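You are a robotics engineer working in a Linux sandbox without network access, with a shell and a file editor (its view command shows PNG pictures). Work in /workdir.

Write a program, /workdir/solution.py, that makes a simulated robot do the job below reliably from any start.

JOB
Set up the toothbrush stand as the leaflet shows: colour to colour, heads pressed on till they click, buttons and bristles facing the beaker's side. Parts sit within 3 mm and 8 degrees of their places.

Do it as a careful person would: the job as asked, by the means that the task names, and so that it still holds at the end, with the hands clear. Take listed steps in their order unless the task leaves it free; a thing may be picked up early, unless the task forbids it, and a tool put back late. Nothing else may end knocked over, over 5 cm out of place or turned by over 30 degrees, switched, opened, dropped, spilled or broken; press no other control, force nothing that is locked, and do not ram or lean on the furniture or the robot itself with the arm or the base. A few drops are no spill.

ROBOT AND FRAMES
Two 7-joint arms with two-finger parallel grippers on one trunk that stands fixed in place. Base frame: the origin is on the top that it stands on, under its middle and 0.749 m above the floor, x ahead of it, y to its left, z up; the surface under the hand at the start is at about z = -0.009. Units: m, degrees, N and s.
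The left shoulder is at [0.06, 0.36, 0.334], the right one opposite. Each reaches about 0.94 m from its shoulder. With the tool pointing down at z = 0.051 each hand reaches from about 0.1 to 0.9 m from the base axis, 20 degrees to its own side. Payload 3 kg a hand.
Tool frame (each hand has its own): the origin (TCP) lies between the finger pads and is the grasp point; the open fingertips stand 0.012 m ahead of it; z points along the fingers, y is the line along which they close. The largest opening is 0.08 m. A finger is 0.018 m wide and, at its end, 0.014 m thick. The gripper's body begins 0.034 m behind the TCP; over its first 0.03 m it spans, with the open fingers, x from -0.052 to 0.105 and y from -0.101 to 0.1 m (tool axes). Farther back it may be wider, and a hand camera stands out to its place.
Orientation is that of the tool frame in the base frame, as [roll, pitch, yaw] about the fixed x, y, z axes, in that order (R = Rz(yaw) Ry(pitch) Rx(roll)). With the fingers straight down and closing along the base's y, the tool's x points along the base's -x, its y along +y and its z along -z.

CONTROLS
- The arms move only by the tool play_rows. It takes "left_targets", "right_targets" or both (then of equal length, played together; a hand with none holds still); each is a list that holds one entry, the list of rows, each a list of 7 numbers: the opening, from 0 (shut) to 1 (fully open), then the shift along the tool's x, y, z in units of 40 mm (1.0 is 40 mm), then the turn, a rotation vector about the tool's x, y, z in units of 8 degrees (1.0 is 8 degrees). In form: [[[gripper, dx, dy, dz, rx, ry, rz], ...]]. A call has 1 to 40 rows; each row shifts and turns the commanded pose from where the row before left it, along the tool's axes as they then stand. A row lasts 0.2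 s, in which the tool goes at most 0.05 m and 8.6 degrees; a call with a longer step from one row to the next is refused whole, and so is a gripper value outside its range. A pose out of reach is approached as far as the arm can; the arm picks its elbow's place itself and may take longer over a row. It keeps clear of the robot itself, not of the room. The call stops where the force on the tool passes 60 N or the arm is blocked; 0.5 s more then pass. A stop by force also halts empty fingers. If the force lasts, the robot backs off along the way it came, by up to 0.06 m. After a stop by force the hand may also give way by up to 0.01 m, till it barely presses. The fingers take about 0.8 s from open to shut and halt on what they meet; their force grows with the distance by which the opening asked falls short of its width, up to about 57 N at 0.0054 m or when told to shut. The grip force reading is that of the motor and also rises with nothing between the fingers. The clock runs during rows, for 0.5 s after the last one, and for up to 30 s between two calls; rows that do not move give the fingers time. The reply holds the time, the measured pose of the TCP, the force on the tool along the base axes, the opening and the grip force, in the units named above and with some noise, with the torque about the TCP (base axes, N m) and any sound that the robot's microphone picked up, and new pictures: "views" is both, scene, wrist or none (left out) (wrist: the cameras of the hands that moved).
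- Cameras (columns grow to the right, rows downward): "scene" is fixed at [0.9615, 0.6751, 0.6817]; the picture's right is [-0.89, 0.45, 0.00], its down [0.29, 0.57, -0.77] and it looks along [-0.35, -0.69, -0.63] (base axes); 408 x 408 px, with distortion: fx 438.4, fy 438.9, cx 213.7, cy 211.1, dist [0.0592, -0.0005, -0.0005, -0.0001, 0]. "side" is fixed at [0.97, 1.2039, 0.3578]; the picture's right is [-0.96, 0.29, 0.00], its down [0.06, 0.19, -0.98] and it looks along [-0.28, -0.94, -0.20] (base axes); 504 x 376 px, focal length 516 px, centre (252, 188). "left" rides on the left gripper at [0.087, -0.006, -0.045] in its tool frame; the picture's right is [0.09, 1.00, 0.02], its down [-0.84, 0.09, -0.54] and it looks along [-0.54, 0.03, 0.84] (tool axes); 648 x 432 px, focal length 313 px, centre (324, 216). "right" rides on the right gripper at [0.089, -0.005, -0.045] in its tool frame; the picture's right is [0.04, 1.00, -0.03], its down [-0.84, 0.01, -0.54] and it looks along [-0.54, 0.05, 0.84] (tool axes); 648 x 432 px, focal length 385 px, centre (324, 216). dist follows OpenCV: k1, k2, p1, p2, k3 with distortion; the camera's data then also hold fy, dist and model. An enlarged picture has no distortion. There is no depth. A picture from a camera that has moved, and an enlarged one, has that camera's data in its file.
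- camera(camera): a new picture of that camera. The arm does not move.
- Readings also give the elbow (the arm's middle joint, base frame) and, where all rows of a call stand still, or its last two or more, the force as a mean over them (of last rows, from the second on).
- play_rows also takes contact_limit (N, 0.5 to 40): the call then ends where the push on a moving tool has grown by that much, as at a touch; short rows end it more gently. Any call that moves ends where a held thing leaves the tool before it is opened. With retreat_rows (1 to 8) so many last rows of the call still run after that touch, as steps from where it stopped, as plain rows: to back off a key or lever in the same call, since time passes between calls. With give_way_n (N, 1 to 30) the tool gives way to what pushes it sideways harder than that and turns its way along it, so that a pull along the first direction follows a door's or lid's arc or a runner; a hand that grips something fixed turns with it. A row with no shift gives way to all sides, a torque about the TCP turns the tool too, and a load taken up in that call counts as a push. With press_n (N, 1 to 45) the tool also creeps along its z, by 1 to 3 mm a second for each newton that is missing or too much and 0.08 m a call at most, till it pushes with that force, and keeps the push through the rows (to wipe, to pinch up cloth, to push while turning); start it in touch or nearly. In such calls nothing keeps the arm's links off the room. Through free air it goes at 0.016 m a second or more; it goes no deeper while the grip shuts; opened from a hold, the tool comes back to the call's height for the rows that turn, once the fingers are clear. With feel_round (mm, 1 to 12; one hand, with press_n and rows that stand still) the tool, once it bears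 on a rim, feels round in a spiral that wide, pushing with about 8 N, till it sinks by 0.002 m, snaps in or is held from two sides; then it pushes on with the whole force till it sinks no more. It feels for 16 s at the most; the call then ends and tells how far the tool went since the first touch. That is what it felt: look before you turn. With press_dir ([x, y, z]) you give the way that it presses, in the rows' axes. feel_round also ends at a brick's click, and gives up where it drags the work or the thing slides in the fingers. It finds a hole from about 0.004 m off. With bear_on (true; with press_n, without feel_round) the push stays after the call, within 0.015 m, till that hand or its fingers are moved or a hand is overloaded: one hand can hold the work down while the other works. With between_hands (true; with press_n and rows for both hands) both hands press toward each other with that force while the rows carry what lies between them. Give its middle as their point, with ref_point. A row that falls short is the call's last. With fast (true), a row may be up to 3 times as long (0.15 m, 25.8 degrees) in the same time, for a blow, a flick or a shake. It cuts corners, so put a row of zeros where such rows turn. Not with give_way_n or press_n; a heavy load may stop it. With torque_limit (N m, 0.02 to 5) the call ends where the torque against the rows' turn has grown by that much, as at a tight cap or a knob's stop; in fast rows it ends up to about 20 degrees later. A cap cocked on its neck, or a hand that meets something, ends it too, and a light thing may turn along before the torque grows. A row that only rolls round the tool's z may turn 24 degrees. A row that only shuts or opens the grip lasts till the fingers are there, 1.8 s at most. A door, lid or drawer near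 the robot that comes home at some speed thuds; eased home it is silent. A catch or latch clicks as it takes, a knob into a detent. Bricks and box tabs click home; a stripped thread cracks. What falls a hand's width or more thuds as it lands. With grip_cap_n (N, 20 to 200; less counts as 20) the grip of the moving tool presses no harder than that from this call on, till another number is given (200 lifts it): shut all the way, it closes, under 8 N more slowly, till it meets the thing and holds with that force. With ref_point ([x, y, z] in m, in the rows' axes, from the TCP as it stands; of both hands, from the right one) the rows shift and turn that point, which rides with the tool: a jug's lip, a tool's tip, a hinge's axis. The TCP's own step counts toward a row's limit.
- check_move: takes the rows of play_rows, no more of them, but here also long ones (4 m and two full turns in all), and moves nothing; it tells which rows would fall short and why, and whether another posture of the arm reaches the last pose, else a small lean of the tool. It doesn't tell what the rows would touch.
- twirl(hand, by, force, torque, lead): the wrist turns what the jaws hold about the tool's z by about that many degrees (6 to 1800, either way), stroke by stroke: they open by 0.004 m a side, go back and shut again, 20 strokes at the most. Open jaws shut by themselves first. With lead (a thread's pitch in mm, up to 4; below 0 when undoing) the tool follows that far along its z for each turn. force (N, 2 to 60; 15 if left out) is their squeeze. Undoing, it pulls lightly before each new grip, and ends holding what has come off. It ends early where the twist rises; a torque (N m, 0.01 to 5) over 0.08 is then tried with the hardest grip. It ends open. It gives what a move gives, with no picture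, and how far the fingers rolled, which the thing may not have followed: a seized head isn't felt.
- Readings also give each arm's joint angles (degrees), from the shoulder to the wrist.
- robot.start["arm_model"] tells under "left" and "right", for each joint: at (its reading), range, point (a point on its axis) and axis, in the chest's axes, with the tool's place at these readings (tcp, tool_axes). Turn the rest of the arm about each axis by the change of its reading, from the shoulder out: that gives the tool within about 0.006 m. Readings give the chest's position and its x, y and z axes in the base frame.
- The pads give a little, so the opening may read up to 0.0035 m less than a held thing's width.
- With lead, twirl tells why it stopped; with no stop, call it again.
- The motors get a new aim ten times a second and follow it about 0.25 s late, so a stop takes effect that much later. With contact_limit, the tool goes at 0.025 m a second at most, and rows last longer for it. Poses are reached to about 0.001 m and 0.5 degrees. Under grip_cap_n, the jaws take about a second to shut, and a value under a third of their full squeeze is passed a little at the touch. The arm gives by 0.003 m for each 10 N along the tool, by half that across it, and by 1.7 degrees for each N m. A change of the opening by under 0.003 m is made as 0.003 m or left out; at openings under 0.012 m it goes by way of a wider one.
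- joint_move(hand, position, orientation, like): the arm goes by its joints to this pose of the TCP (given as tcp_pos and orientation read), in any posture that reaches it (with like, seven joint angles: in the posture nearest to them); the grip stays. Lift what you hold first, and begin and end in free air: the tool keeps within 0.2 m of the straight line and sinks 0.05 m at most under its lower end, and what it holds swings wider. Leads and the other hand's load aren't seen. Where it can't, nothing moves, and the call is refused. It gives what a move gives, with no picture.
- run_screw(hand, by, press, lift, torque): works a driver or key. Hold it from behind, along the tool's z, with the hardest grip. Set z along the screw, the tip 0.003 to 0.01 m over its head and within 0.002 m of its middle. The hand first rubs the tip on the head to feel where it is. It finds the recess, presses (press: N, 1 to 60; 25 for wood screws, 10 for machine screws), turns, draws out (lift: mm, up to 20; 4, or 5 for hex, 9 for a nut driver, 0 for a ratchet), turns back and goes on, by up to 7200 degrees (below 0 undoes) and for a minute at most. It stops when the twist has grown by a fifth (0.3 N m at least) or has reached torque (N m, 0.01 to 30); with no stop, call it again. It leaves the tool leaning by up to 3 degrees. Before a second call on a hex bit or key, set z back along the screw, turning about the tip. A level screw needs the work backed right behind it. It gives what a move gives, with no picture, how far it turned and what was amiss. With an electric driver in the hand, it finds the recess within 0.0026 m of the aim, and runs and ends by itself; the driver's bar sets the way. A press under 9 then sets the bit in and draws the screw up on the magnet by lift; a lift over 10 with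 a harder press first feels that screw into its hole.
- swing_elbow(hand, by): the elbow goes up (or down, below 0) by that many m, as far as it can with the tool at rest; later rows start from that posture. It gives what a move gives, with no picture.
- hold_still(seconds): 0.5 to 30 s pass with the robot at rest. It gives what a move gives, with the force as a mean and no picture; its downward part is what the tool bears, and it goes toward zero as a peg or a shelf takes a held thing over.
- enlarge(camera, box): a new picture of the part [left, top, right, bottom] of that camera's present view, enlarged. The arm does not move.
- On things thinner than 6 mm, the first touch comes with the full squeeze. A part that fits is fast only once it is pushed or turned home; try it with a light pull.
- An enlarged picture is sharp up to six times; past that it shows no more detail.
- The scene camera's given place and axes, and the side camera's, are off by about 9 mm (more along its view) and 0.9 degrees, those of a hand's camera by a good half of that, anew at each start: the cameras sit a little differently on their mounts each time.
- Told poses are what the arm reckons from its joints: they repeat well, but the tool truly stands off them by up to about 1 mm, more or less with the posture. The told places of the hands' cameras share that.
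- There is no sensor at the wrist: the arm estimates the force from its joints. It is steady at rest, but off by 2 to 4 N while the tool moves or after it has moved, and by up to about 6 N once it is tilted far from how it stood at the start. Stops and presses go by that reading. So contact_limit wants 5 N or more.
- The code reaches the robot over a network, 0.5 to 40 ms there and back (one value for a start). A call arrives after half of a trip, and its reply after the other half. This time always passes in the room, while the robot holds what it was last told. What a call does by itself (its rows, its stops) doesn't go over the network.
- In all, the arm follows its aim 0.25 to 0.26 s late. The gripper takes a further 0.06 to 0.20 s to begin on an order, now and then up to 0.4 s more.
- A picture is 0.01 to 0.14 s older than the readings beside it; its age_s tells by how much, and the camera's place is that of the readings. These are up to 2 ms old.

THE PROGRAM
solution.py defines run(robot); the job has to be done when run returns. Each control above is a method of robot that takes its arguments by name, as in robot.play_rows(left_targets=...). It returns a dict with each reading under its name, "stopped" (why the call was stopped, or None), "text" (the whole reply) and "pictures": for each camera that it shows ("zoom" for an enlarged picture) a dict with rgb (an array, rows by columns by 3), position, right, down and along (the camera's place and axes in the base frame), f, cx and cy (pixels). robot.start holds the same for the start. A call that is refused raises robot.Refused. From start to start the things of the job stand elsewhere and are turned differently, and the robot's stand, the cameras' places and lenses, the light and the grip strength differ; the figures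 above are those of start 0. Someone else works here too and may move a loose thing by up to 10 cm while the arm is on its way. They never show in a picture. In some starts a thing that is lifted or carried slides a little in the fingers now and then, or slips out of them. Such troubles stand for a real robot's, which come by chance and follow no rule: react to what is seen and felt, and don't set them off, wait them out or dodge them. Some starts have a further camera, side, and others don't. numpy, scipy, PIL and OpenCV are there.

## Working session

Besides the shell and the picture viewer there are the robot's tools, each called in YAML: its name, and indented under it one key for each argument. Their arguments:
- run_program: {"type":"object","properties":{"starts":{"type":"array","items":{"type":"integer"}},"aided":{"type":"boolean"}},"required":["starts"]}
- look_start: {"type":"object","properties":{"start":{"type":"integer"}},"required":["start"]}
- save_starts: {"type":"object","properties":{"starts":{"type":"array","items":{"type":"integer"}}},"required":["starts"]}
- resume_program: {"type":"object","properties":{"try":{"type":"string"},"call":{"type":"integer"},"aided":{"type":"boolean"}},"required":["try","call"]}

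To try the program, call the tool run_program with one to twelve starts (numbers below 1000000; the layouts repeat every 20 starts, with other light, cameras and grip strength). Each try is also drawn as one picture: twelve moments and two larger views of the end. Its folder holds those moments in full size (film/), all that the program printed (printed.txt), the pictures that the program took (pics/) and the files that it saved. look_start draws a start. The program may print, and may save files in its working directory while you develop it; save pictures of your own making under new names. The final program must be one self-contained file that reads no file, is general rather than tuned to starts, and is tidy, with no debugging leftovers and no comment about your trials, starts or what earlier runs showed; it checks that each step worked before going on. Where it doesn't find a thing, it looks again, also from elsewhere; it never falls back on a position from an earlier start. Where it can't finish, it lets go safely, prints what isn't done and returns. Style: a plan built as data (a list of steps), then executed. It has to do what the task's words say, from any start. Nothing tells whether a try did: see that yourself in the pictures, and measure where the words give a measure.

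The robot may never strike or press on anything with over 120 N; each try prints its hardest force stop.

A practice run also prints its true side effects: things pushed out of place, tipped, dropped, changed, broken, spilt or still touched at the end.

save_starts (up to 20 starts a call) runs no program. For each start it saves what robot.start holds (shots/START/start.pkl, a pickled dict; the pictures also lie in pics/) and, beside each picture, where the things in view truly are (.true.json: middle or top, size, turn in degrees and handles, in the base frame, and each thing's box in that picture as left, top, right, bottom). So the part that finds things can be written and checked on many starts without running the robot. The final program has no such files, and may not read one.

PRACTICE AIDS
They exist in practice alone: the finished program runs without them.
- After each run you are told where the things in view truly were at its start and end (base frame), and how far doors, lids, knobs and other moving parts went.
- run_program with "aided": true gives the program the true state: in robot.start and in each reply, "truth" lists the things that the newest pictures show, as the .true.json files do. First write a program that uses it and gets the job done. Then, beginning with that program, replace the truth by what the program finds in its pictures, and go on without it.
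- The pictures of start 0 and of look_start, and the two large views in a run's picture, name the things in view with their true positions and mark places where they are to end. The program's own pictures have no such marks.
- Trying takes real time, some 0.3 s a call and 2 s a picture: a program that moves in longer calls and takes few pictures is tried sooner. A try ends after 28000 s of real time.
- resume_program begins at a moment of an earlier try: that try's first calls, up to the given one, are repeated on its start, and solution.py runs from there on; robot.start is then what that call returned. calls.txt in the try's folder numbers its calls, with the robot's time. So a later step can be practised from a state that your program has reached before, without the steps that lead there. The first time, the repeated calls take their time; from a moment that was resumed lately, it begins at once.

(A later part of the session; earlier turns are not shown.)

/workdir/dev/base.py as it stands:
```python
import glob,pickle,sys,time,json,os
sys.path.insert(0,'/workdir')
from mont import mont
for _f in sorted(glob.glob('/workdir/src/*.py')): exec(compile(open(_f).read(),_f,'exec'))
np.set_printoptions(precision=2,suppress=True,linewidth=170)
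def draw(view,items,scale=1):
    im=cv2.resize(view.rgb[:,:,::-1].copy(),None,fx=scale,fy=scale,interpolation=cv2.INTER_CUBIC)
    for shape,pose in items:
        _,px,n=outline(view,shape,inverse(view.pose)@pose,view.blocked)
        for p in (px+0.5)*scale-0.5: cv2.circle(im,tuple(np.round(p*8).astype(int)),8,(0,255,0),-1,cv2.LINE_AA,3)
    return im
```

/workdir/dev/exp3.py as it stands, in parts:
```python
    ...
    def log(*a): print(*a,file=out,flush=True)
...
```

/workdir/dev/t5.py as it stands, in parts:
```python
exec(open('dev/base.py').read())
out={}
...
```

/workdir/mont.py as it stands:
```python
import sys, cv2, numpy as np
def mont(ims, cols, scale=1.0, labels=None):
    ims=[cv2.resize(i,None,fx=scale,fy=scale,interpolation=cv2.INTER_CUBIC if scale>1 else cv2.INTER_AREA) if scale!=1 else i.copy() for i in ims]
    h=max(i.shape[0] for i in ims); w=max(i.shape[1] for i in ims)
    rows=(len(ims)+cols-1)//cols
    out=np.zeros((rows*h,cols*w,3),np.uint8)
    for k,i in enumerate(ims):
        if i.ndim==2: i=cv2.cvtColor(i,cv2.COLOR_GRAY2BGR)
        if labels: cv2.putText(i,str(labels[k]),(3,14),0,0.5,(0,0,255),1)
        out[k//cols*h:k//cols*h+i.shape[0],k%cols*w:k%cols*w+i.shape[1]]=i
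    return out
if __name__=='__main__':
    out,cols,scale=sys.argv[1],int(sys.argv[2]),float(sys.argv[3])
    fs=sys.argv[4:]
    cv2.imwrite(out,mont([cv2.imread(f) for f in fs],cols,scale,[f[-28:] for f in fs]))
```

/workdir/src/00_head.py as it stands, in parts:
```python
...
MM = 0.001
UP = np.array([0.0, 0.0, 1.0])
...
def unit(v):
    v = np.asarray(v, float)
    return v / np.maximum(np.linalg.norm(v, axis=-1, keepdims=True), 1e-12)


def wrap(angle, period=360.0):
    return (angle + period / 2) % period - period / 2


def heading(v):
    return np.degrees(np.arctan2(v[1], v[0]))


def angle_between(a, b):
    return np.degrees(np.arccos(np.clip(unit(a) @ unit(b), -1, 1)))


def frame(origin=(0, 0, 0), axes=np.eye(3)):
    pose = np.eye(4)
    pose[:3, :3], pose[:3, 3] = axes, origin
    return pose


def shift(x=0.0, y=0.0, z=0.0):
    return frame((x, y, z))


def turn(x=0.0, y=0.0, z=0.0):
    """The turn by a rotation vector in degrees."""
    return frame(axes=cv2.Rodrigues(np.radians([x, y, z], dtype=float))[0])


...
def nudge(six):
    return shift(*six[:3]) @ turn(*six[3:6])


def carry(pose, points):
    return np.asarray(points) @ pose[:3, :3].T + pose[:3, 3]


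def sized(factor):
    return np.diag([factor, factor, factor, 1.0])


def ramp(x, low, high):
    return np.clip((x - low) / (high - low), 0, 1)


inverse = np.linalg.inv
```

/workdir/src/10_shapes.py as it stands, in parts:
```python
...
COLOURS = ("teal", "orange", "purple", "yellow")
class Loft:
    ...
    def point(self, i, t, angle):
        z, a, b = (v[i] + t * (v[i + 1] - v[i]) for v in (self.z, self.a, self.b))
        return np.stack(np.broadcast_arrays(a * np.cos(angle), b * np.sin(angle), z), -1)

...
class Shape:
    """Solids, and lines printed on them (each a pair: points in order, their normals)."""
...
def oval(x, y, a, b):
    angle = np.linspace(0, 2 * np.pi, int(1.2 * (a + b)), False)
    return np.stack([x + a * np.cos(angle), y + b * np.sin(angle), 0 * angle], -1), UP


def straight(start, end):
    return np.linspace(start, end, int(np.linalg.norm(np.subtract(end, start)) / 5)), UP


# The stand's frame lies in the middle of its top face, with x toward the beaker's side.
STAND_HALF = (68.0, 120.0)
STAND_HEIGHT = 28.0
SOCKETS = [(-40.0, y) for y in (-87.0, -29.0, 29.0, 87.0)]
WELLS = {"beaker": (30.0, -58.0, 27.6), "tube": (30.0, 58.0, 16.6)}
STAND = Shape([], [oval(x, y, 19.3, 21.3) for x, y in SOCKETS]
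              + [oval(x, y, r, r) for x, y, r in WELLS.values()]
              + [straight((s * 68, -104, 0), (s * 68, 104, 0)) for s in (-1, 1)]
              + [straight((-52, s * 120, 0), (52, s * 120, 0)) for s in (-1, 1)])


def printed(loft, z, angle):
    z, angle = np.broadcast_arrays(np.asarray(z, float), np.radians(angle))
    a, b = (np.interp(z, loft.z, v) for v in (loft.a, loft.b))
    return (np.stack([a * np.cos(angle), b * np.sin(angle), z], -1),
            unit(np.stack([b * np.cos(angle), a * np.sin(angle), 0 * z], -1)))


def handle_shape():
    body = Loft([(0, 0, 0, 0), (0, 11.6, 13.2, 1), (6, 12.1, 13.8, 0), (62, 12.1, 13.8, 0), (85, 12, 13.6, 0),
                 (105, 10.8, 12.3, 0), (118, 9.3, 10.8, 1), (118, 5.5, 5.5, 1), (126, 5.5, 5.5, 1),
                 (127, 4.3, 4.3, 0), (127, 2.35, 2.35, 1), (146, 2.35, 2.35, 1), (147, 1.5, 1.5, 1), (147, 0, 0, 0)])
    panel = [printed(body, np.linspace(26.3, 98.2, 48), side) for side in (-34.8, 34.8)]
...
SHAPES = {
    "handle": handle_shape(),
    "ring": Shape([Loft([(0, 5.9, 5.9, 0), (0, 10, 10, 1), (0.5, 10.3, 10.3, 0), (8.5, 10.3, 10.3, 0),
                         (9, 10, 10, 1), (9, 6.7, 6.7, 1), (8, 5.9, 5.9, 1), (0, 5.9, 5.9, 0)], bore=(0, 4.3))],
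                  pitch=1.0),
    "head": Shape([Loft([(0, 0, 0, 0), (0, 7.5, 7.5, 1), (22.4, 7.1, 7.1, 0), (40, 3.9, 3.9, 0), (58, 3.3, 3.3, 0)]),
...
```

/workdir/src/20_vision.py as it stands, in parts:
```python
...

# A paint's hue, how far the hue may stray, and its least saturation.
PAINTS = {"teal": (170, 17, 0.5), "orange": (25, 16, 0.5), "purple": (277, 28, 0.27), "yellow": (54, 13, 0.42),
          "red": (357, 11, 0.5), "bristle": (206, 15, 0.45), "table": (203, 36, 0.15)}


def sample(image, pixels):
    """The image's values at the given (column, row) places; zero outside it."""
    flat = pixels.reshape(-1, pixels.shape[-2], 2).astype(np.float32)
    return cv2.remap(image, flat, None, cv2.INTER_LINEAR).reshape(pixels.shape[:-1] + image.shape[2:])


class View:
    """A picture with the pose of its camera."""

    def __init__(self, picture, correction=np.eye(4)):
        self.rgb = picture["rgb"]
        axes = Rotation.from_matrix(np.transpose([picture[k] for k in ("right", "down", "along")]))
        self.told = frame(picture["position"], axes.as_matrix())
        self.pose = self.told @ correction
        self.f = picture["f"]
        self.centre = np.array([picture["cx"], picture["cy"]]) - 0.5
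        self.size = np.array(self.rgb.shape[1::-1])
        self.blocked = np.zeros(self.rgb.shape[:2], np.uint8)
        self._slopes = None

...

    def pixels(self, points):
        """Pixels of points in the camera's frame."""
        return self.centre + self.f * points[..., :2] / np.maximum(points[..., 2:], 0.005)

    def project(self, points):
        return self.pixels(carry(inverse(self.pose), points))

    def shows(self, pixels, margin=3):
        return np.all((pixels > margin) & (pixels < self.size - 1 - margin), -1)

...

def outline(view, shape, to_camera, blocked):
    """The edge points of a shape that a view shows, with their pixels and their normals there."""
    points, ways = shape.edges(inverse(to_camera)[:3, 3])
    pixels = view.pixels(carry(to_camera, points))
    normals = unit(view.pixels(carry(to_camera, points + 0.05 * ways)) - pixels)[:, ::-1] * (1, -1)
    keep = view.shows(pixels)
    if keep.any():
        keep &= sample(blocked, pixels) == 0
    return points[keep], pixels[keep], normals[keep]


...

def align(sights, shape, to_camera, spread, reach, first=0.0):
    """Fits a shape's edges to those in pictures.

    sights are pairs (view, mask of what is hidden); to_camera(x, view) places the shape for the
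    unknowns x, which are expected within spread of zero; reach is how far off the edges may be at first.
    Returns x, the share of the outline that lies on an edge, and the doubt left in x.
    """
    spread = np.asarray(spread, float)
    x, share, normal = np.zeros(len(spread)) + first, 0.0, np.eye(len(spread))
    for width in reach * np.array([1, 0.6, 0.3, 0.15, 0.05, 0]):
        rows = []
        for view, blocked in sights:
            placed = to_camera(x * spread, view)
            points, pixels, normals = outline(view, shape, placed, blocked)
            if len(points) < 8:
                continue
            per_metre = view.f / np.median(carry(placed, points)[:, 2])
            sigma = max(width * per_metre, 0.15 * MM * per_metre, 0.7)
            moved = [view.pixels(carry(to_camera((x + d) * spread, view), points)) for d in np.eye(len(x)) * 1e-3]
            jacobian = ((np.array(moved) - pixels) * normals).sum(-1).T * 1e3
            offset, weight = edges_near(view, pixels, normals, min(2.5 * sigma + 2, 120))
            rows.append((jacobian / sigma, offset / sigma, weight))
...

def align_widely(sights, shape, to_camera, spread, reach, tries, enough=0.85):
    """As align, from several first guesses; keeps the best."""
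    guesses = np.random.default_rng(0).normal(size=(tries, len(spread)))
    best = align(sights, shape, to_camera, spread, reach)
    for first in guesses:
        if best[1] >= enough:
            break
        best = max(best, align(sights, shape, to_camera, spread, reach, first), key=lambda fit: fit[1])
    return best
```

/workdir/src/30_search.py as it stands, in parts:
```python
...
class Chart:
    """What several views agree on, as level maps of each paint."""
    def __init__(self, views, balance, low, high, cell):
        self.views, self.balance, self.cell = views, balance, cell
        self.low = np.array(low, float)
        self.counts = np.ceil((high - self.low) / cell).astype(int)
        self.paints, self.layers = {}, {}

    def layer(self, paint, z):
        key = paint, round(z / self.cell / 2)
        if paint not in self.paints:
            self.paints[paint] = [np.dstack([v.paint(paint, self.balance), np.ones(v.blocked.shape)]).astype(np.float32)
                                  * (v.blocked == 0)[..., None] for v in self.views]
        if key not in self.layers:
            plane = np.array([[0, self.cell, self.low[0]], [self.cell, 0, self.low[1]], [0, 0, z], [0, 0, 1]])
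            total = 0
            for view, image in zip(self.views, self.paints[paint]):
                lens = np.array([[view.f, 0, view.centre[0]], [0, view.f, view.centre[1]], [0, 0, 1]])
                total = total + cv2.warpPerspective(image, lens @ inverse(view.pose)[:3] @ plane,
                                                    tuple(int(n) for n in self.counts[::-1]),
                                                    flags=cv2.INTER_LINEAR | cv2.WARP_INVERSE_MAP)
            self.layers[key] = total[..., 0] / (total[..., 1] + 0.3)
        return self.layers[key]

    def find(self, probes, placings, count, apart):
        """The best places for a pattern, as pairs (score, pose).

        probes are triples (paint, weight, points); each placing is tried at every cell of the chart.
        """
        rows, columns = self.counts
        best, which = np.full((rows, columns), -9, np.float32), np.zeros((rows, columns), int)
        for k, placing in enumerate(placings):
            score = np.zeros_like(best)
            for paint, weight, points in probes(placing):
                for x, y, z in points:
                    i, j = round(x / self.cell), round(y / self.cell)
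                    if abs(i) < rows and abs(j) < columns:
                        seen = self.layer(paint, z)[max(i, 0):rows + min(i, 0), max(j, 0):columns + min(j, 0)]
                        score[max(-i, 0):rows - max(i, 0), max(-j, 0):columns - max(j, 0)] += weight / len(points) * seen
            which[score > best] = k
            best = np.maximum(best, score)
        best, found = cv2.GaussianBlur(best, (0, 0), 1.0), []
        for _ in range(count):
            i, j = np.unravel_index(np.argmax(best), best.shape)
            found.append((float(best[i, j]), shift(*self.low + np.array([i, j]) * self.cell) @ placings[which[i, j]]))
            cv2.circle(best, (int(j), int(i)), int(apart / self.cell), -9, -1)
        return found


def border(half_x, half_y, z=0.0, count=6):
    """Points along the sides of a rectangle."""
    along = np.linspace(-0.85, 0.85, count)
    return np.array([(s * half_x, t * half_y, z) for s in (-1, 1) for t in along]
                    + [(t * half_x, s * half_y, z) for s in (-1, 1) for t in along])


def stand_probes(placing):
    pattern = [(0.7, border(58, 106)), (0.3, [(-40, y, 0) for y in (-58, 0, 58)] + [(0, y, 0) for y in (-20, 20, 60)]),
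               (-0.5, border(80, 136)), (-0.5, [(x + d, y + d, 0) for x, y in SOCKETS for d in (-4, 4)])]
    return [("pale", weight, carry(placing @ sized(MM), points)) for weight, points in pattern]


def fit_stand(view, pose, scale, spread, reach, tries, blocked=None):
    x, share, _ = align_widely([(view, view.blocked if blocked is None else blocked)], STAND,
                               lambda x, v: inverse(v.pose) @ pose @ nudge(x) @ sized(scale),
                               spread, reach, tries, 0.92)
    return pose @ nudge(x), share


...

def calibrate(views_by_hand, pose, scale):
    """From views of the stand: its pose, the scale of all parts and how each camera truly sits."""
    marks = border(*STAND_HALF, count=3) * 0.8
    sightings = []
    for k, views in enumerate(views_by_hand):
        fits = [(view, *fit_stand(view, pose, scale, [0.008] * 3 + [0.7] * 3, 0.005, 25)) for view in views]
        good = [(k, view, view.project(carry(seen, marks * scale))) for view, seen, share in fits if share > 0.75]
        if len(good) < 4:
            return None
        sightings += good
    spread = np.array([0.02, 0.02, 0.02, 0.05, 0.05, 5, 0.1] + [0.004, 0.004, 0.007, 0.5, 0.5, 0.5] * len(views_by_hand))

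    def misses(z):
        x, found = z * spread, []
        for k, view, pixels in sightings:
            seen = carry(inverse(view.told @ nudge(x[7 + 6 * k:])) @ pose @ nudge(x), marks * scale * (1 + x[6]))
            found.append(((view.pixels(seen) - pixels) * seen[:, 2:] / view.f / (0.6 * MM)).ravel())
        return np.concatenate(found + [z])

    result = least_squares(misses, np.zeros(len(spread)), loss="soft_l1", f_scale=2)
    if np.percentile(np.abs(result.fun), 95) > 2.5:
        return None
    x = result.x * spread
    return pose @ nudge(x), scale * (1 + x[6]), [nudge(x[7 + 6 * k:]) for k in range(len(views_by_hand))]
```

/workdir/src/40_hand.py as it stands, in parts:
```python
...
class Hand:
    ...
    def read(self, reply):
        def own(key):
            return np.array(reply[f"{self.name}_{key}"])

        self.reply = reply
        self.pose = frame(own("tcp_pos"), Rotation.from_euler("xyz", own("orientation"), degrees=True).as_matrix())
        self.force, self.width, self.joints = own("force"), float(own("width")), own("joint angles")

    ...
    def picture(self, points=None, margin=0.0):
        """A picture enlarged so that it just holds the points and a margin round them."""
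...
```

View /workdir/v/a.png

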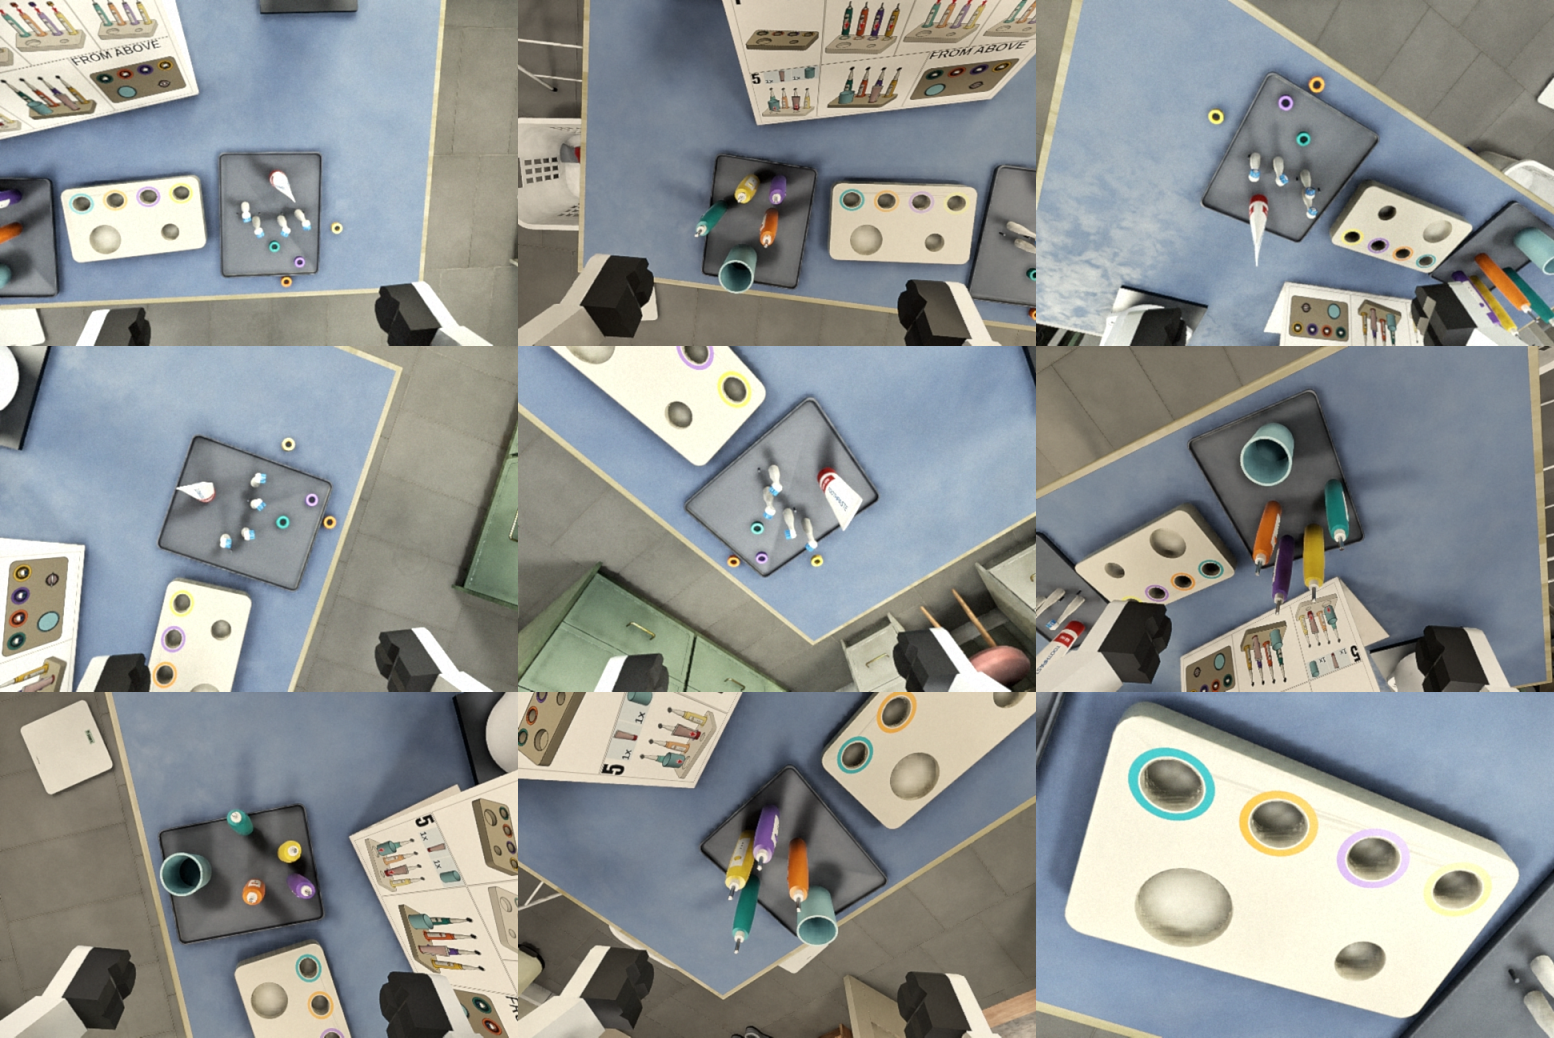

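```bash
cd /workdir && cp -r src dev/src_old && python3 - <<'E'
import re
s=open('src/10_shapes.py').read()
s=s.replace('''WELLS = {"beaker": (30.0, -58.0, 27.6), "tube": (30.0, 58.0, 16.6)}
''','''WELLS = {"beaker": (30.0, -58.0, 27.6), "tube": (30.0, 58.0, 16.6)}
DEPTHS = {"handle": 19.8, "beaker": 11.3, "tube": 16.0}
STATIONS = {"ring": 118.0, "head": 127.3}
''')
s=s.replace('''def straight(start, end):
    return np.linspace(start, end, int(np.linalg.norm(np.subtract(end, start)) / 5)), UP
''','''def straight(start, end):
    return np.linspace(start, end, int(np.linalg.norm(np.subtract(end, start)) / 5)), UP


def sides(half_x, half_y, corner):
    """The four sides of a rectangle, short of its corners."""
    x, y = half_x - corner, half_y - corner
    return ([straight((s * half_x, -y, 0), (s * half_x, y, 0)) for s in (-1, 1)]
            + [straight((-x, s * half_y, 0), (x, s * half_y, 0)) for s in (-1, 1)])


def border(half_x, half_y, z=0.0, count=6, extent=0.85):
    """Points along the sides of a rectangle."""
    along = np.linspace(-extent, extent, count)
    return np.array([(s * half_x, t * half_y, z) for s in (-1, 1) for t in along]
                    + [(t * half_x, s * half_y, z) for s in (-1, 1) for t in along])


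def circle(radius, z, count=8):
    angle = np.linspace(0, 2 * np.pi, count, False)
    return np.stack([radius * np.cos(angle), radius * np.sin(angle), 0 * angle + z], -1)


def grid(xs, ys, zs):
    return np.array(list(itertools.product(xs, ys, zs)), float)
''')
s=s.replace('''              + [oval(x, y, r, r) for x, y, r in WELLS.values()]
              + [straight((s * 68, -104, 0), (s * 68, 104, 0)) for s in (-1, 1)]
              + [straight((-52, s * 120, 0), (52, s * 120, 0)) for s in (-1, 1)])
''','''              + [oval(x, y, r, r) for x, y, r in WELLS.values()] + sides(*STAND_HALF, 16))

# A tray's frame lies in the middle of its rim's top, the leaflet's in the middle of its lower edge.
TRAY_HALF = (125.0, 100.0)
TRAY_RIM, TRAY_FLOOR = 11.5 * MM, 4 * MM
TRAY = Shape([], sides(*TRAY_HALF, 20))
LEAFLET = Shape([], [straight((0, -205, 0), (0, 205, 0))] + [straight((0, y, 0), (-260, y, 0)) for y in (-210, 210)])
LEAFLET_SLOPE = 65.0
''')
s+='''
# What each part looks like: a paint ("own" is its colour), its weight, and points that show it from most sides.
LOOKS = {
    "handle": [("own", 1.0, grid([0], [0], [8, 18, 104, 112])), ("own", 0.4, grid([0], [-10, 10], [40, 60, 80])),
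               ("own", -0.3, grid([0], [-24, 24], [30, 90])), ("own", -0.3, grid([0], [0], [-20, 142])),
               ("white", 0.2, [(0, 0, 124)])],
    "ring": [("own", 1.3, circle(8.2, 6)), ("own", -1.0, circle(18, 6))],
    "head": [("white", 0.7, grid([0], [0], [5, 14, 23, 32, 44])), ("white", -0.5, circle(17, 16, 4)),
             ("bristle", 0.7, grid([7], [-3, 3], [64, 67])), ("white", 0.2, [(-1, 0, 66)])],
    "beaker": [("ridge", 1.3, circle(26.8, 75, 16)), ("ridge", -0.5, circle(19, 75)), ("ridge", -0.5, circle(35, 75))],
    "tube": [("red", 0.6, grid([-8, 8], [-8, 8], [10])), ("white", 0.4, grid([0], [0], [60, 85, 110])),
             ("white", 0.4, grid([0], [-18, 18], [112, 121])), ("white", -0.4, grid([0], [-30, 30], [70, 118]))],
}
# How high a part's axis is when the part lies on its side.
LYING = {"handle": 12.1, "ring": 10.3, "head": 7.4, "beaker": 27.0, "tube": 14.7}
'''
open('src/10_shapes.py','w').write(s)

s=open('src/20_vision.py').read()
a=s.index("# A paint's hue"); b=s.index("def sample")
s=s[:a]+'''# A paint's hue, how far the hue may stray, and its least saturation.
PAINTS = {"teal": (172, 17, 0.36), "warm": (43, 30, 0.28), "purple": (277, 30, 0.16), "red": (355, 14, 0.4),
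          "bristle": (206, 17, 0.4), "table": (200, 38, 0.15)}
HUES = {"teal": 175, "orange": 33, "purple": 275, "yellow": 55}


'''+s[b:]
a=s.index("    def __init__(self, picture"); b=s.index("    def pixels(self")
s=s[:a]+'''    def __init__(self, picture, correction=np.eye(4), fingers=()):
        self.rgb = picture["rgb"]
        axes = Rotation.from_matrix(np.transpose([picture[k] for k in ("right", "down", "along")]))
        self.told = frame(picture["position"], axes.as_matrix())
        self.pose = self.told @ correction
        self.f = picture["f"]
        self.centre = np.array([picture["cx"], picture["cy"]]) - 0.5
        self.size = np.array(self.rgb.shape[1::-1])
        self.fingers = fingers
        self._slopes, self._paints = None, {}
        self.hide(np.zeros((0, 3)))

    def hide(self, points, radius=3 * MM):
        """Notes at each pixel from what depth on the fingers and the given points cover the view."""
        self.cover = np.full(self.rgb.shape[:2], 9, np.float32)
        seen = carry(inverse(self.pose), points)
        seen = seen[(seen[:, 2] > 0.02) & self.shows(self.pixels(seen), -40)]
        seen = seen[np.argsort(-seen[:, 2])]
        for pixel, depth in zip(np.round(self.pixels(seen)).astype(int).tolist(), seen[:, 2].tolist()):
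            cv2.circle(self.cover, pixel, round(self.f * radius / depth), depth, -1)
        for corners in self.fingers:
            seen = carry(inverse(self.pose), corners)
            cv2.fillConvexPoly(self.cover, cv2.convexHull(self.pixels(seen).astype(np.int32)), seen[:, 2].mean())

    def sees(self, seen):
        """Which of some points, given in the camera's frame, are in the picture and not covered."""
        pixels = self.pixels(seen)
        column, row = np.clip(np.round(pixels), 0, self.size - 1).astype(int).T
        return self.shows(pixels) & (seen[:, 2] > 0.02) & (seen[:, 2] < self.cover[row, column] + 4 * MM)

    def hsv(self, balance):
        rgb = cv2.GaussianBlur(self.rgb.astype(np.float32), (0, 0), 0.7)
        return cv2.cvtColor((rgb + 4) * np.float32(balance / 255), cv2.COLOR_RGB2HSV)

    def paint(self, name, balance):
        """How much each pixel, up to 1, looks like the named paint."""
        if name not in self._paints:
            self._paints[name] = self._paint(name, balance).astype(np.float32)
        return self._paints[name]

    def _paint(self, name, balance):
        if name == "pale":
            red = cv2.GaussianBlur(self.rgb[..., 0].astype(np.float32), (0, 0), 0.7)
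            usual, light = np.percentile(red[::4, ::4], (50, 99))
            return np.clip((red - usual) / (light - usual + 1), -0.2, 1) - 0.3
        hue, strength, value = cv2.split(self.hsv(balance))
        if name == "white":
            level = value * (1 - strength)
            dark, light = np.percentile(level[::3, ::3], (35, 99.7))
            return ramp(level, dark, 0.3 * dark + 0.7 * light) * ramp(strength, 0.3, 0.18)
        if name == "ridge":
            rise = cv2.morphologyEx(np.log(value + 0.1), cv2.MORPH_TOPHAT, np.ones((9, 9)))
            return cv2.dilate(ramp(rise, 0.05, 0.2) * ramp(np.abs(hue - 180), 70, 45), np.ones((3, 3)))
        middle, width, weakest = PAINTS[name]
        off = np.abs(wrap(hue - middle))
        return ramp(off, width + 5, width - 5) * ramp(strength, weakest - 0.08, weakest + 0.08) * ramp(value, 0.05, 0.12)

'''+s[b:]
s=s.replace('''def outline(view, shape, to_camera, blocked):''','''def outline(view, shape, to_camera):''')
s=s.replace('''    keep = view.shows(pixels)
    if keep.any():
        keep &= sample(blocked, pixels) == 0
''','''    keep = view.sees(carry(to_camera, points))
''')
s=s.replace("def align(sights,","def align(views,").replace("def align_widely(sights,","def align_widely(views,").replace("align(sights,","align(views,")
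s=s.replace('''    sights are pairs (view, mask of what is hidden); to_camera(x, view) places the shape for the
    unknowns x, which are expected within spread of zero; reach is how far off the edges may be at first.''','''    to_camera(x, view) places the shape for the unknowns x, which are expected within spread of zero;
    reach is how far off the edges may be at first.''')
s=s.replace("for view, blocked in sights:","for view in views:").replace("outline(view, shape, placed, blocked)","outline(view, shape, placed)")
open('src/20_vision.py','w').write(s)

s=open('src/30_search.py').read()
a=s.index("def border("); b=s.index("def stand_probes")
s=s[:a]+s[b:]
s=s.replace('''            self.paints[paint] = [np.dstack([v.paint(paint, self.balance), np.ones(v.blocked.shape)]).astype(np.float32)
                                  * (v.blocked == 0)[..., None] for v in self.views]''','''            self.paints[paint] = [np.dstack([view.paint(paint, self.balance) * clear, clear])
                                  for view, clear in zip(self.views, self.clear)]''')
s=s.replace('''        self.paints, self.layers = {}, {}
''','''        self.clear = [np.float32(view.cover > 2) for view in views]
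        self.paints, self.layers = {}, {}
''')
s=s.replace('''    def find(self, probes, placings, count, apart):''','''    def find(self, looks, scale, placings, count, apart):''')
s=s.replace("probes are triples (paint, weight, points);","looks are triples (paint, weight, points in mm);")
s=s.replace('''            for paint, weight, points in probes(placing):
                for x, y, z in points:''','''            for paint, weight, points in looks:
                for x, y, z in carry(placing @ sized(scale), points):''')
a=s.index("def stand_probes"); b=s.index("def calibrate")
s=s[:a]+'''def fit_stand(view, pose, scale, spread, reach, tries):
    x, share, _ = align_widely([view], STAND, lambda x, v: inverse(v.pose) @ pose @ nudge(x) @ sized(scale),
                               spread, reach, tries, 0.92)
    return pose @ nudge(x), share


def find_stand(views, height):
    """The stand's rough pose and the size of a nominal mm, or None."""
    looks = [("pale", 0.7, border(58, 106)), ("pale", 0.3, np.r_[grid([-40], [-58, 0, 58], [0]), grid([0], [-20, 20, 60], [0])]),
             ("pale", -0.5, border(80, 136)), ("pale", -0.5, [(x + d, y + d, 0) for x, y in SOCKETS for d in (-4, 4)])]
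    chart = Chart(views, np.ones(3), (0.1, -0.6), (0.9, 0.6), 0.004)
    for _, pose in chart.find(looks, MM, [shift(z=height) @ turn(z=a) for a in range(0, 360, 4)], 4, 0.04):
        def to_camera(x, view, pose=pose):
            k = 7 + 2 * views.index(view)
            return shift(*x[k:k + 2]) @ inverse(view.pose) @ pose @ nudge(x) @ sized(MM * (1 + x[6]))

        spread = [0.006, 0.006, 0.004, 0.1, 0.1, 2, 0.05] + [0.004] * (2 * len(views))
        x, share, _ = align_widely(views, STAND, to_camera, spread, 0.006, 8)
        if share > 0.6:
            return pose @ nudge(x), MM * (1 + x[6])
    return None


'''+s[b:]
open('src/30_search.py','w').write(s)
s=open('dev/base.py').read().replace(",view.blocked)",")")
open('dev/base.py','w').write(s)
E
cat > src/15_body.py <<'E'


def hand_boxes(opening):
    """The low and high corners of boxes round the hand, in the tool's frame. The first six are its fingers."""
    h = opening / 2 / MM
    finger = np.array([[(-9.2, h, -5), (9.2, h + 14.5, 12.5)], [(-10, h + 7, -13), (10, h + 20, -5)],
                       [(-10.5, h + 10, -37), (10.5, h + 26.5, -13)]])
    body = [[(-20, -101, -45), (20, 101, -35)], [(-30, -104, -150), (30, 104, -45)], [(-53, -18, -80), (-26, 18, -38)],
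            [(75, -22, -78), (112, 22, -38)], [(25, -14, -102), (85, 14, -62)], [(-50, -50, -280), (50, 50, -100)]]
    return MM * np.concatenate([finger, np.sort(finger * (1, -1, 1), 1), body])


def corners_of(box):
    return grid(*np.transpose(box))
E
cat > src/35_scene.py <<'E'


# ---------------------------------------------------------------- the scene

class Part:
    """A loose part of the set. Its pose is None while its place is not known."""

    def __init__(self, kind, colour):
        self.kind, self.colour, self.shape = kind, colour, SHAPES[kind]
        self.pose, self.hue, self.seated = None, 44.0, False
        own = colour if colour in PAINTS else "warm"
        self.looks = [(own if paint == "own" else paint, weight, points) for paint, weight, points in LOOKS[kind]]

    def __str__(self):
        return f"{self.kind} ({self.colour})" if self.colour else self.kind

    def tilt(self):
        return angle_between(self.pose[:3, 2], UP)

    def swap(self, other):
        self.pose, self.hue, other.pose, other.hue = other.pose, other.hue, self.pose, self.hue


class Scene:
    """What is known of the table: the stand, the parts, and the trays and leaflet that are in the way."""

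    def __init__(self, parts, stand, scale, stand_views):
        self.parts, self.stand, self.scale = parts, stand, scale
        self.table = stand[2, 3] - STAND_HEIGHT * scale
        self.trays, self.rims, self.leaflet, self.spots = [], np.zeros((0, 3)), np.zeros((0, 3)), np.zeros((0, 3))
        top = grid(np.linspace(-66, 66, 34), np.linspace(-118, 118, 60), [0])
        holes = [(x, y, 16) for x, y in SOCKETS] + list(WELLS.values())
        self.top = scale * top[np.all([np.hypot(top[:, 0] - x, top[:, 1] - y) > r + 1 for x, y, r in holes], 0)]
        well = self.colour_at(stand_views, self.on_stand(circle(10, -8) + (*WELLS["beaker"][:2], 0)))
        self.balance = well[1] / (well * (0.95, 1, 1.14))
        hues = [self.hue_at(stand_views, self.on_stand(oval(x, y, 17, 19)[0])) for x, y in SOCKETS]
        self.order = min(itertools.permutations(COLOURS),
                         key=lambda order: sum(wrap(hue - HUES[colour]) ** 2 for hue, colour in zip(hues, order)))

    def on_stand(self, points):
        return carry(self.stand @ sized(self.scale), points)

    def colour_at(self, views, points):
        found = [sample(view.rgb, view.project(points))[view.sees(carry(inverse(view.pose), points))] for view in views]
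        found = np.concatenate(found + [np.ones((1, 3))]) + 4.0
        return np.median(found / found.sum(1, keepdims=True), 0)

    def hue_at(self, views, points):
        return cv2.cvtColor(np.float32([[self.colour_at(views, points) * self.balance]]), cv2.COLOR_RGB2HSV)[0, 0, 0]

    def seat(self, part):
        """The pose in which a part is to end."""
        if part.kind in STATIONS:
            return self.parts["handle", part.colour].pose @ shift(z=STATIONS[part.kind] * self.scale)
        place = WELLS[part.kind] if part.kind in WELLS else SOCKETS[self.order.index(part.colour)]
        return self.stand @ shift(*self.scale * np.array([*place[:2], -DEPTHS[part.kind]]))

    def skin(self, part, pose=None):
        return carry(part.pose if pose is None else pose, part.shape.skin * self.scale)

    def middle(self, part, pose=None):
        return carry(part.pose if pose is None else pose, UP * part.shape.height * self.scale / 2)

    def known(self, *left_out):
        return [part for part in self.parts.values() if part.pose is not None and part not in left_out]

    def things(self, *left_out):
        """Points on everything that a touch could upset."""
        return np.concatenate([self.leaflet] + [self.skin(part) for part in self.known(*left_out)])

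    def ledges(self):
        """Points on the trays' rims and pegs and on the stand's top."""
        return np.concatenate([self.rims, carry(self.stand, self.top)])

    def ground(self, points):
        """The height of the table, tray or stand under each point."""
        height = np.full(np.shape(points)[:-1], self.table)
        surfaces = [(tray, TRAY_HALF, self.table + TRAY_FLOOR) for tray in self.trays]
        for placed, half, level in surfaces + [(self.stand @ sized(self.scale), STAND_HALF, self.stand[2, 3])]:
            height[np.all(np.abs(carry(inverse(placed), points)[..., :2]) < half, -1)] = level
        return height

    def find_furniture(self, views):
        """Finds the trays, the leaflet and bare places on the table."""
        chart = Chart(views, self.balance, (-0.1, -0.8), (1.0, 0.8), 0.005)
        looks = [("table", 1.0, border(148, 120)), ("table", -1.0, border(102, 80)), ("pale", -0.5, border(60, 40))]
        placings = [shift(z=self.table + TRAY_RIM) @ turn(z=a) for a in range(0, 180, 4)]
        for _, pose in chart.find(looks, MM, placings, 3, 0.18):
            def tray(x, pose=pose):
                return pose @ shift(x[0], x[1]) @ turn(z=x[2]) @ np.diag([MM * (1 + x[3]), MM * (1 + x[4]), MM, 1])

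            x, share, _ = align_widely(views, TRAY, lambda x, view: inverse(view.pose) @ tray(x),
                                       [0.01, 0.01, 4, 0.06, 0.06], 0.012, 4, 0.75)
            if share > 0.5:
                self.trays.append(tray(x))
        rim = np.concatenate([border(125 - d, 100 - d, z, 80, 0.96) for d in (1, 4) for z in (0, -4)])
        pegs = grid([0], [-67, -22, 22, 67], [0, 4])
        self.rims = np.concatenate([self.rims] + [carry(tray, np.r_[rim, pegs]) for tray in self.trays])

        looks = [("pale", 1.0, np.r_[grid([-10], np.linspace(-190, 190, 7), [0]), grid([-60, -120], [-190, 190], [0])]),
                 ("pale", -1.0, np.r_[grid([20], np.linspace(-190, 190, 7), [0]), grid([-20, -60], [-235, 235], [0])])]
        placings = [shift(z=self.table + 0.004) @ turn(z=a) @ turn(y=LEAFLET_SLOPE) for a in range(-88, 90, 4)]
        score, pose = chart.find(looks, MM, placings, 1, 0.1)[0]
        if score > 0.3:
            def board(x):
                return shift(x[0], x[1]) @ frame(pose[:3, 3]) @ turn(z=x[2]) @ frame(axes=pose[:3, :3]) @ turn(y=x[3]) @ sized(MM * (1 + x[4]))

            x, share, _ = align_widely(views, LEAFLET, lambda x, view: inverse(view.pose) @ board(x),
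                                       [0.01, 0.01, 3, 3, 0.04], 0.01, 2, 0.7)
            self.board, self.board_fit = board(x), (score, share, x)
            self.leaflet = carry(board(x), grid(np.linspace(-300, 0, 21), np.linspace(-210, 210, 29), [2]))

        bare = cv2.erode(chart.layer("table", self.table), np.ones((17, 17)))[::6, ::6]
        spots = np.argwhere(bare > 0.4) * 6 * chart.cell + chart.low
        self.spots = np.c_[spots, np.full(len(spots), self.table)]

    def fit(self, part, pose, views, spread, reach, tries=0, pivot=None):
        """The part's pose near the given one, and the share of its outline that the views confirm."""
        pivot = frame(self.middle(part, pose), pose[:3, :3]) if pivot is None else pivot
        local = inverse(pivot) @ pose
        slack = [0.6 * MM] * (2 * len(views) if len(views) > 1 else 0)

        def to_camera(x, view):
            k = 6 + 2 * views.index(view)
            return shift(*x[k:k + 2]) @ inverse(view.pose) @ pivot @ nudge(x) @ local @ sized(self.scale)

        x, share, _ = align_widely(views, part.shape, to_camera, [*spread, *slack], reach, tries, 0.8)
        return pivot @ nudge(x) @ local, share

    def cover(self, views, *left_out):
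        points = np.concatenate([self.things(*left_out), carry(self.stand, self.top)])
        for view in views:
            view.hide(points)

    def likeness(self, part, pose, views):
        """How well the paints agree with the part being in that pose."""
        total = 0.0
        for paint, weight, points in part.looks:
            points = carry(pose @ sized(self.scale), points)
            found = np.concatenate([sample(view.paint(paint, self.balance), view.project(points))
                                    [view.sees(carry(inverse(view.pose), points))] for view in views])
            total += weight * found.sum() / (len(found) + 0.5)
        return total

    def panel_match(self, part, pose, views):
        """How well a handle's white panel is seen where that pose puts it."""
        points = carry(pose @ sized(self.scale), grid([11.5], [-5, 0, 5], [32, 42, 52, 62, 70, 93]))
        total = 0.0
        for view in views:
            square = max(0.0, unit(view.pose[:3, 3] - points.mean(0)) @ pose[:3, 0])
            own = sample(view.paint(part.looks[0][0], self.balance), view.project(points))
            total += square ** 0.5 * ((0.45 - own) * view.sees(carry(inverse(view.pose), points))).mean()
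        return total

    def examine(self, part, pose, views):
        """Refines a guess of a part's pose; returns how convincing it is, and the pose."""
        lying = pose[2, 2] < 0.7
        views = [view for view in views if view.sees(carry(inverse(view.pose), self.skin(part, pose))).mean() > 0.4]
        views = sorted(views, key=lambda view: np.linalg.norm(view.pose[:3, 3] - pose[:3, 3]) / view.f)[:4]
        if len(views) < 2:
            return 0.0, pose
        lean = 5 if lying or part.kind in ("ring", "beaker") else 1
        spread = [0.003, 0.003, 0.003, lean, lean, 10]
        if part.kind == "handle":
            pose = self.fit(part, pose, views, spread, 0.004)[0]
            pose = max((pose @ turn(z=a) for a in range(0, 360, 10)), key=lambda p: self.panel_match(part, p, views))
        pose, share = self.fit(part, pose, views, spread, 0.003, 2)
        return share * min(1.0, self.likeness(part, pose, views) / 0.7), pose

    def placings(self, part, lying):
        """The ways in which a part may rest on the table, a tray or the stand."""
        turns = {"head": range(0, 360, 30), "tube": range(0, 180, 15)}.get(part.kind, [0])
        level = self.table + TRAY_FLOOR * 0.7
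        if not lying:
            return [shift(z=level) @ turn(z=a) for a in turns]
        levels = [level, self.stand[2, 3]]
        side = [shift(z=z + LYING[part.kind] * self.scale) @ turn(z=a) @ turn(y=-90) @ turn(z=roll)
                for z in levels for a in range(0, 360, 10) for roll in turns[::3]]
        return side + [shift(z=levels[1]) @ turn(z=a) for a in turns]

    def search(self, views, low, high):
        """Checks the loose parts that the views show, then looks between two corners for the missing ones."""
        for part in self.known():
            if not part.seated and np.all((part.pose[:2, 3] > low) & (part.pose[:2, 3] < high)):
                self.cover(views, part)
                quality, pose = self.examine(part, part.pose, views)
                part.pose = pose if quality > 0.45 or pose is part.pose else None
        bands = self.on_stand(np.concatenate([oval(x, y, 17, 19)[0] for x, y in SOCKETS]))
        for lying, needed in ((False, 0.65), (True, 0.45)):
            for view in views:
                view.hide(np.concatenate([self.things(), bands]))
            chart = Chart(views, self.balance, low, high, 0.002)
            for part in self.parts.values():
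                if part.pose is None:
                    self.find(part, chart, {False, lying}, needed)
        for kind in ("handle", "ring"):
            orange, yellow = self.parts[kind, "orange"], self.parts[kind, "yellow"]
            if orange.hue > yellow.hue and not (orange.seated or yellow.seated):
                orange.swap(yellow)

    def find(self, part, chart, postures, needed):
        self.cover(chart.views)
        centred = shift(z=-part.shape.height * self.scale / 2)
        guesses = []
        for lying in postures:
            placings = [shift(*(p @ centred)[:2, 3]) @ p for p in self.placings(part, lying)]
            guesses += chart.find(part.looks, self.scale, placings, 7, 0.014)
        others = np.reshape([self.middle(other) for other in self.known()], (-1, 3))

        def vacant(pose):
            middle = self.middle(part, pose)
            return np.all(np.linalg.norm(others - middle, axis=1) > 0.012) and middle[2] > self.ground(middle) - 0.012

        best = needed
        for score, guess in sorted((g for g in guesses if g[0] > 0.25 and vacant(g[1])), key=lambda g: -g[0])[:6]:
            quality, pose = self.examine(part, guess, chart.views)
            note(part, "%.2f" % score, "%.2f" % quality, pose[:3, 3] * 1e3, pose[2, 2].round(2))
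            if quality > best and vacant(pose):
                best, part.pose = quality, pose
                part.hue = self.hue_at(chart.views, carry(pose @ sized(self.scale), part.looks[0][2]))
            if best > 0.75:
                break
E
cat >> dev/base.py <<'E'
NOTES=[]
def note(*a): NOTES.append(' '.join(str(x) for x in a))
def mkparts(): return {(k,c):Part(k,c) for k,c in [(k,c) for k in('handle','ring','head') for c in COLOURS]+[('beaker',None),('tube',None)]}
def mkview(l,c=np.eye(4),w=.08): return View(l['pic'],c,[carry(l['pose'],corners_of(b+np.array([[-1],[1]])*MM)) for b in hand_boxes(w)[:6]])
NAMES={'handle':'toothbrush handle','ring':'marker ring','head':'brush head','beaker':'rinsing beaker','tube':'travel toothpaste'}
def errors(S,T):
    o=[]
    for (k,c),p in S.parts.items():
        ts=[t for t in T if t['name']==NAMES[k]]
        if p.pose is None: o.append(f'{p} MISSING'); continue
        m=S.middle(p)+(p.pose[:3,0]*1.5*S.scale if k=='head' else 0)
        t=ts[COLOURS.index(c)] if k in('handle','ring') and len(ts)==4 else min(ts,key=lambda t:np.linalg.norm(m-t['centre']))
        e=(m-t['centre'])*1e3; y=wrap(heading(p.pose[:3,1])-t['yaw'],180 if k=='tube' else 360) if k in('handle','head','tube') else 0
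        if np.abs(e).max()>2.2 or abs(y)>8 or abs(p.tilt()-t['tilt'])>5: o.append(f'{p} {e} yaw {y:.0f} tilt {p.tilt():.0f}/{t["tilt"]}')
    return o
E
cat > dev/t6.py <<'E'
exec(open('dev/base.py').read())
C=pickle.load(open('dev/cals.pkl','rb'))
for f,c in C.items():
    n=f[14:-11]
    if len(sys.argv)>1 and n not in sys.argv[1:]: continue
    D=pickle.load(open(f,'rb')); L=D['log']; T=D['truth']; NOTES.clear(); t0=time.time()
    Z=[mkview(l,c[l['hand']]) for l in L if l['tag'] in('zone','first')]
    S=Scene(mkparts(),c['S'],c['sc'],[mkview(l,c[l['hand']]) for l in L if l['tag']=='cal'])
    S.find_furniture(Z); t1=time.time()
    S.search(Z,np.array([.1,-.65]),np.array([.9,.65]))
    print(n,S.order==COLOURS,[(np.linalg.norm(t[:3,:2],axis=0)*[250e3,200e3]).round() for t in S.trays],[t['size'] for t in T if 'tray' in t['name']],'%.2f %.2f'%S.board_fit[:2],S.board_fit[2][2:],len(S.spots),'%.0f+%.0fs'%(t1-t0,time.time()-t1),len(NOTES),errors(S,T),flush=True)
    if 1<len(sys.argv)<4:
        print('\n'.join(NOTES))
        for v in Z: v.hide(np.zeros((0,3)))
        cv2.imwrite('v/a.png',mont([draw(v,[(TRAY,t) for t in S.trays]+[(LEAFLET,S.board)]+[(p.shape,p.pose@sized(S.scale)) for p in S.known()]) for v in Z],3,.8))
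E
python3 dev/t6.py 12
```

```text
12 True [array([237., 203.]), array([263., 196.]), array([212., 169.])] [] 0.55 0.86 [ 0.64 -0.25 -0.03] 196 1+12s 42 ['head (yellow) MISSING', 'tube [-0.05 -0.32  2.77] yaw -0 tilt 97/97']
handle (teal) 0.98 0.86 [ 478.75 -362.63    3.69] 1.0
handle (orange) 1.15 0.85 [ 527.14 -258.75    4.92] 1.0
handle (purple) 0.97 0.91 [ 518.24 -348.97    4.65] 1.0
handle (yellow) 1.08 0.83 [ 446.73 -233.28    4.29] 1.0
ring (teal) 0.71 0.00 [ 476.  -362.     2.2] 1.0
ring (teal) 0.55 0.88 [446.96 225.54   4.06] 1.0
ring (orange) 0.85 0.77 [390.94 413.82   0.75] 1.0
ring (purple) 0.68 0.00 [ 518.  -346.     2.2] 1.0
ring (purple) 0.57 0.99 [474.49 324.21   4.13] 1.0
ring (yellow) 0.84 0.00 [ 526.  -256.     2.2] 1.0
ring (yellow) 0.83 0.00 [ 446.  -232.     2.2] 1.0
ring (yellow) 0.72 0.97 [482.78 378.17   3.54] 1.0
head (teal) 0.73 0.76 [439.37 335.18   4.57] 1.0
head (orange) 0.69 0.75 [503.3  222.32   4.87] 1.0
head (orange) 0.61 0.13 [ 103.44 -324.43   -4.  ] 1.0
head (orange) 0.59 0.00 [102.  414.    2.2] 1.0
head (orange) 0.58 0.20 [282.02 249.09   1.9 ] 1.0
head (orange) 0.57 0.72 [489.98 304.18   3.58] 1.0
head (orange) 0.54 0.22 [403.82 100.49   7.11] 1.0
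head (purple) 0.61 0.13 [ 103.44 -324.43   -4.  ] 1.0
head (purple) 0.59 0.00 [102.  414.    2.2] 1.0
head (purple) 0.58 0.20 [282.02 249.09   1.9 ] 1.0
head (purple) 0.57 0.72 [489.98 304.18   3.58] 1.0
head (purple) 0.54 0.22 [403.82 100.49   7.11] 1.0
head (yellow) 0.61 0.13 [ 103.44 -324.43   -4.  ] 1.0
head (yellow) 0.59 0.00 [102.  414.    2.2] 1.0
head (yellow) 0.58 0.20 [282.02 249.09   1.9 ] 1.0
head (yellow) 0.54 0.22 [403.82 100.49   7.11] 1.0
beaker 0.76 0.97 [ 623.29 -321.06    4.22] 1.0
tube 0.53 0.00 [142.  398.    2.2] 1.0
tube 0.53 0.05 [ 180.11 -337.07    7.95] 1.0
tube 0.52 0.28 [243.47 247.97   3.74] 1.0
tube 0.52 0.00 [136.  384.    2.2] 1.0
tube 0.52 0.10 [ 168.39 -329.11   -0.47] 1.0
tube 0.52 0.22 [500.76 355.46   0.55] 1.0
head (yellow) 0.68 0.36 [538.05 -31.18  27.36] 0.02
head (yellow) 0.67 0.20 [ 116.57 -403.9    10.23] -0.11
head (yellow) 0.67 0.16 [ 136.29 -407.16   28.  ] -0.07
head (yellow) 0.67 0.00 [98.39  4.11  9.37] 0.0
head (yellow) 0.66 0.31 [542.3  -58.03  25.66] 0.12
head (yellow) 0.65 0.22 [313.86 162.03  47.6 ] -0.12
tube 1.08 0.94 [498.69 368.55  22.66] -0.11
```

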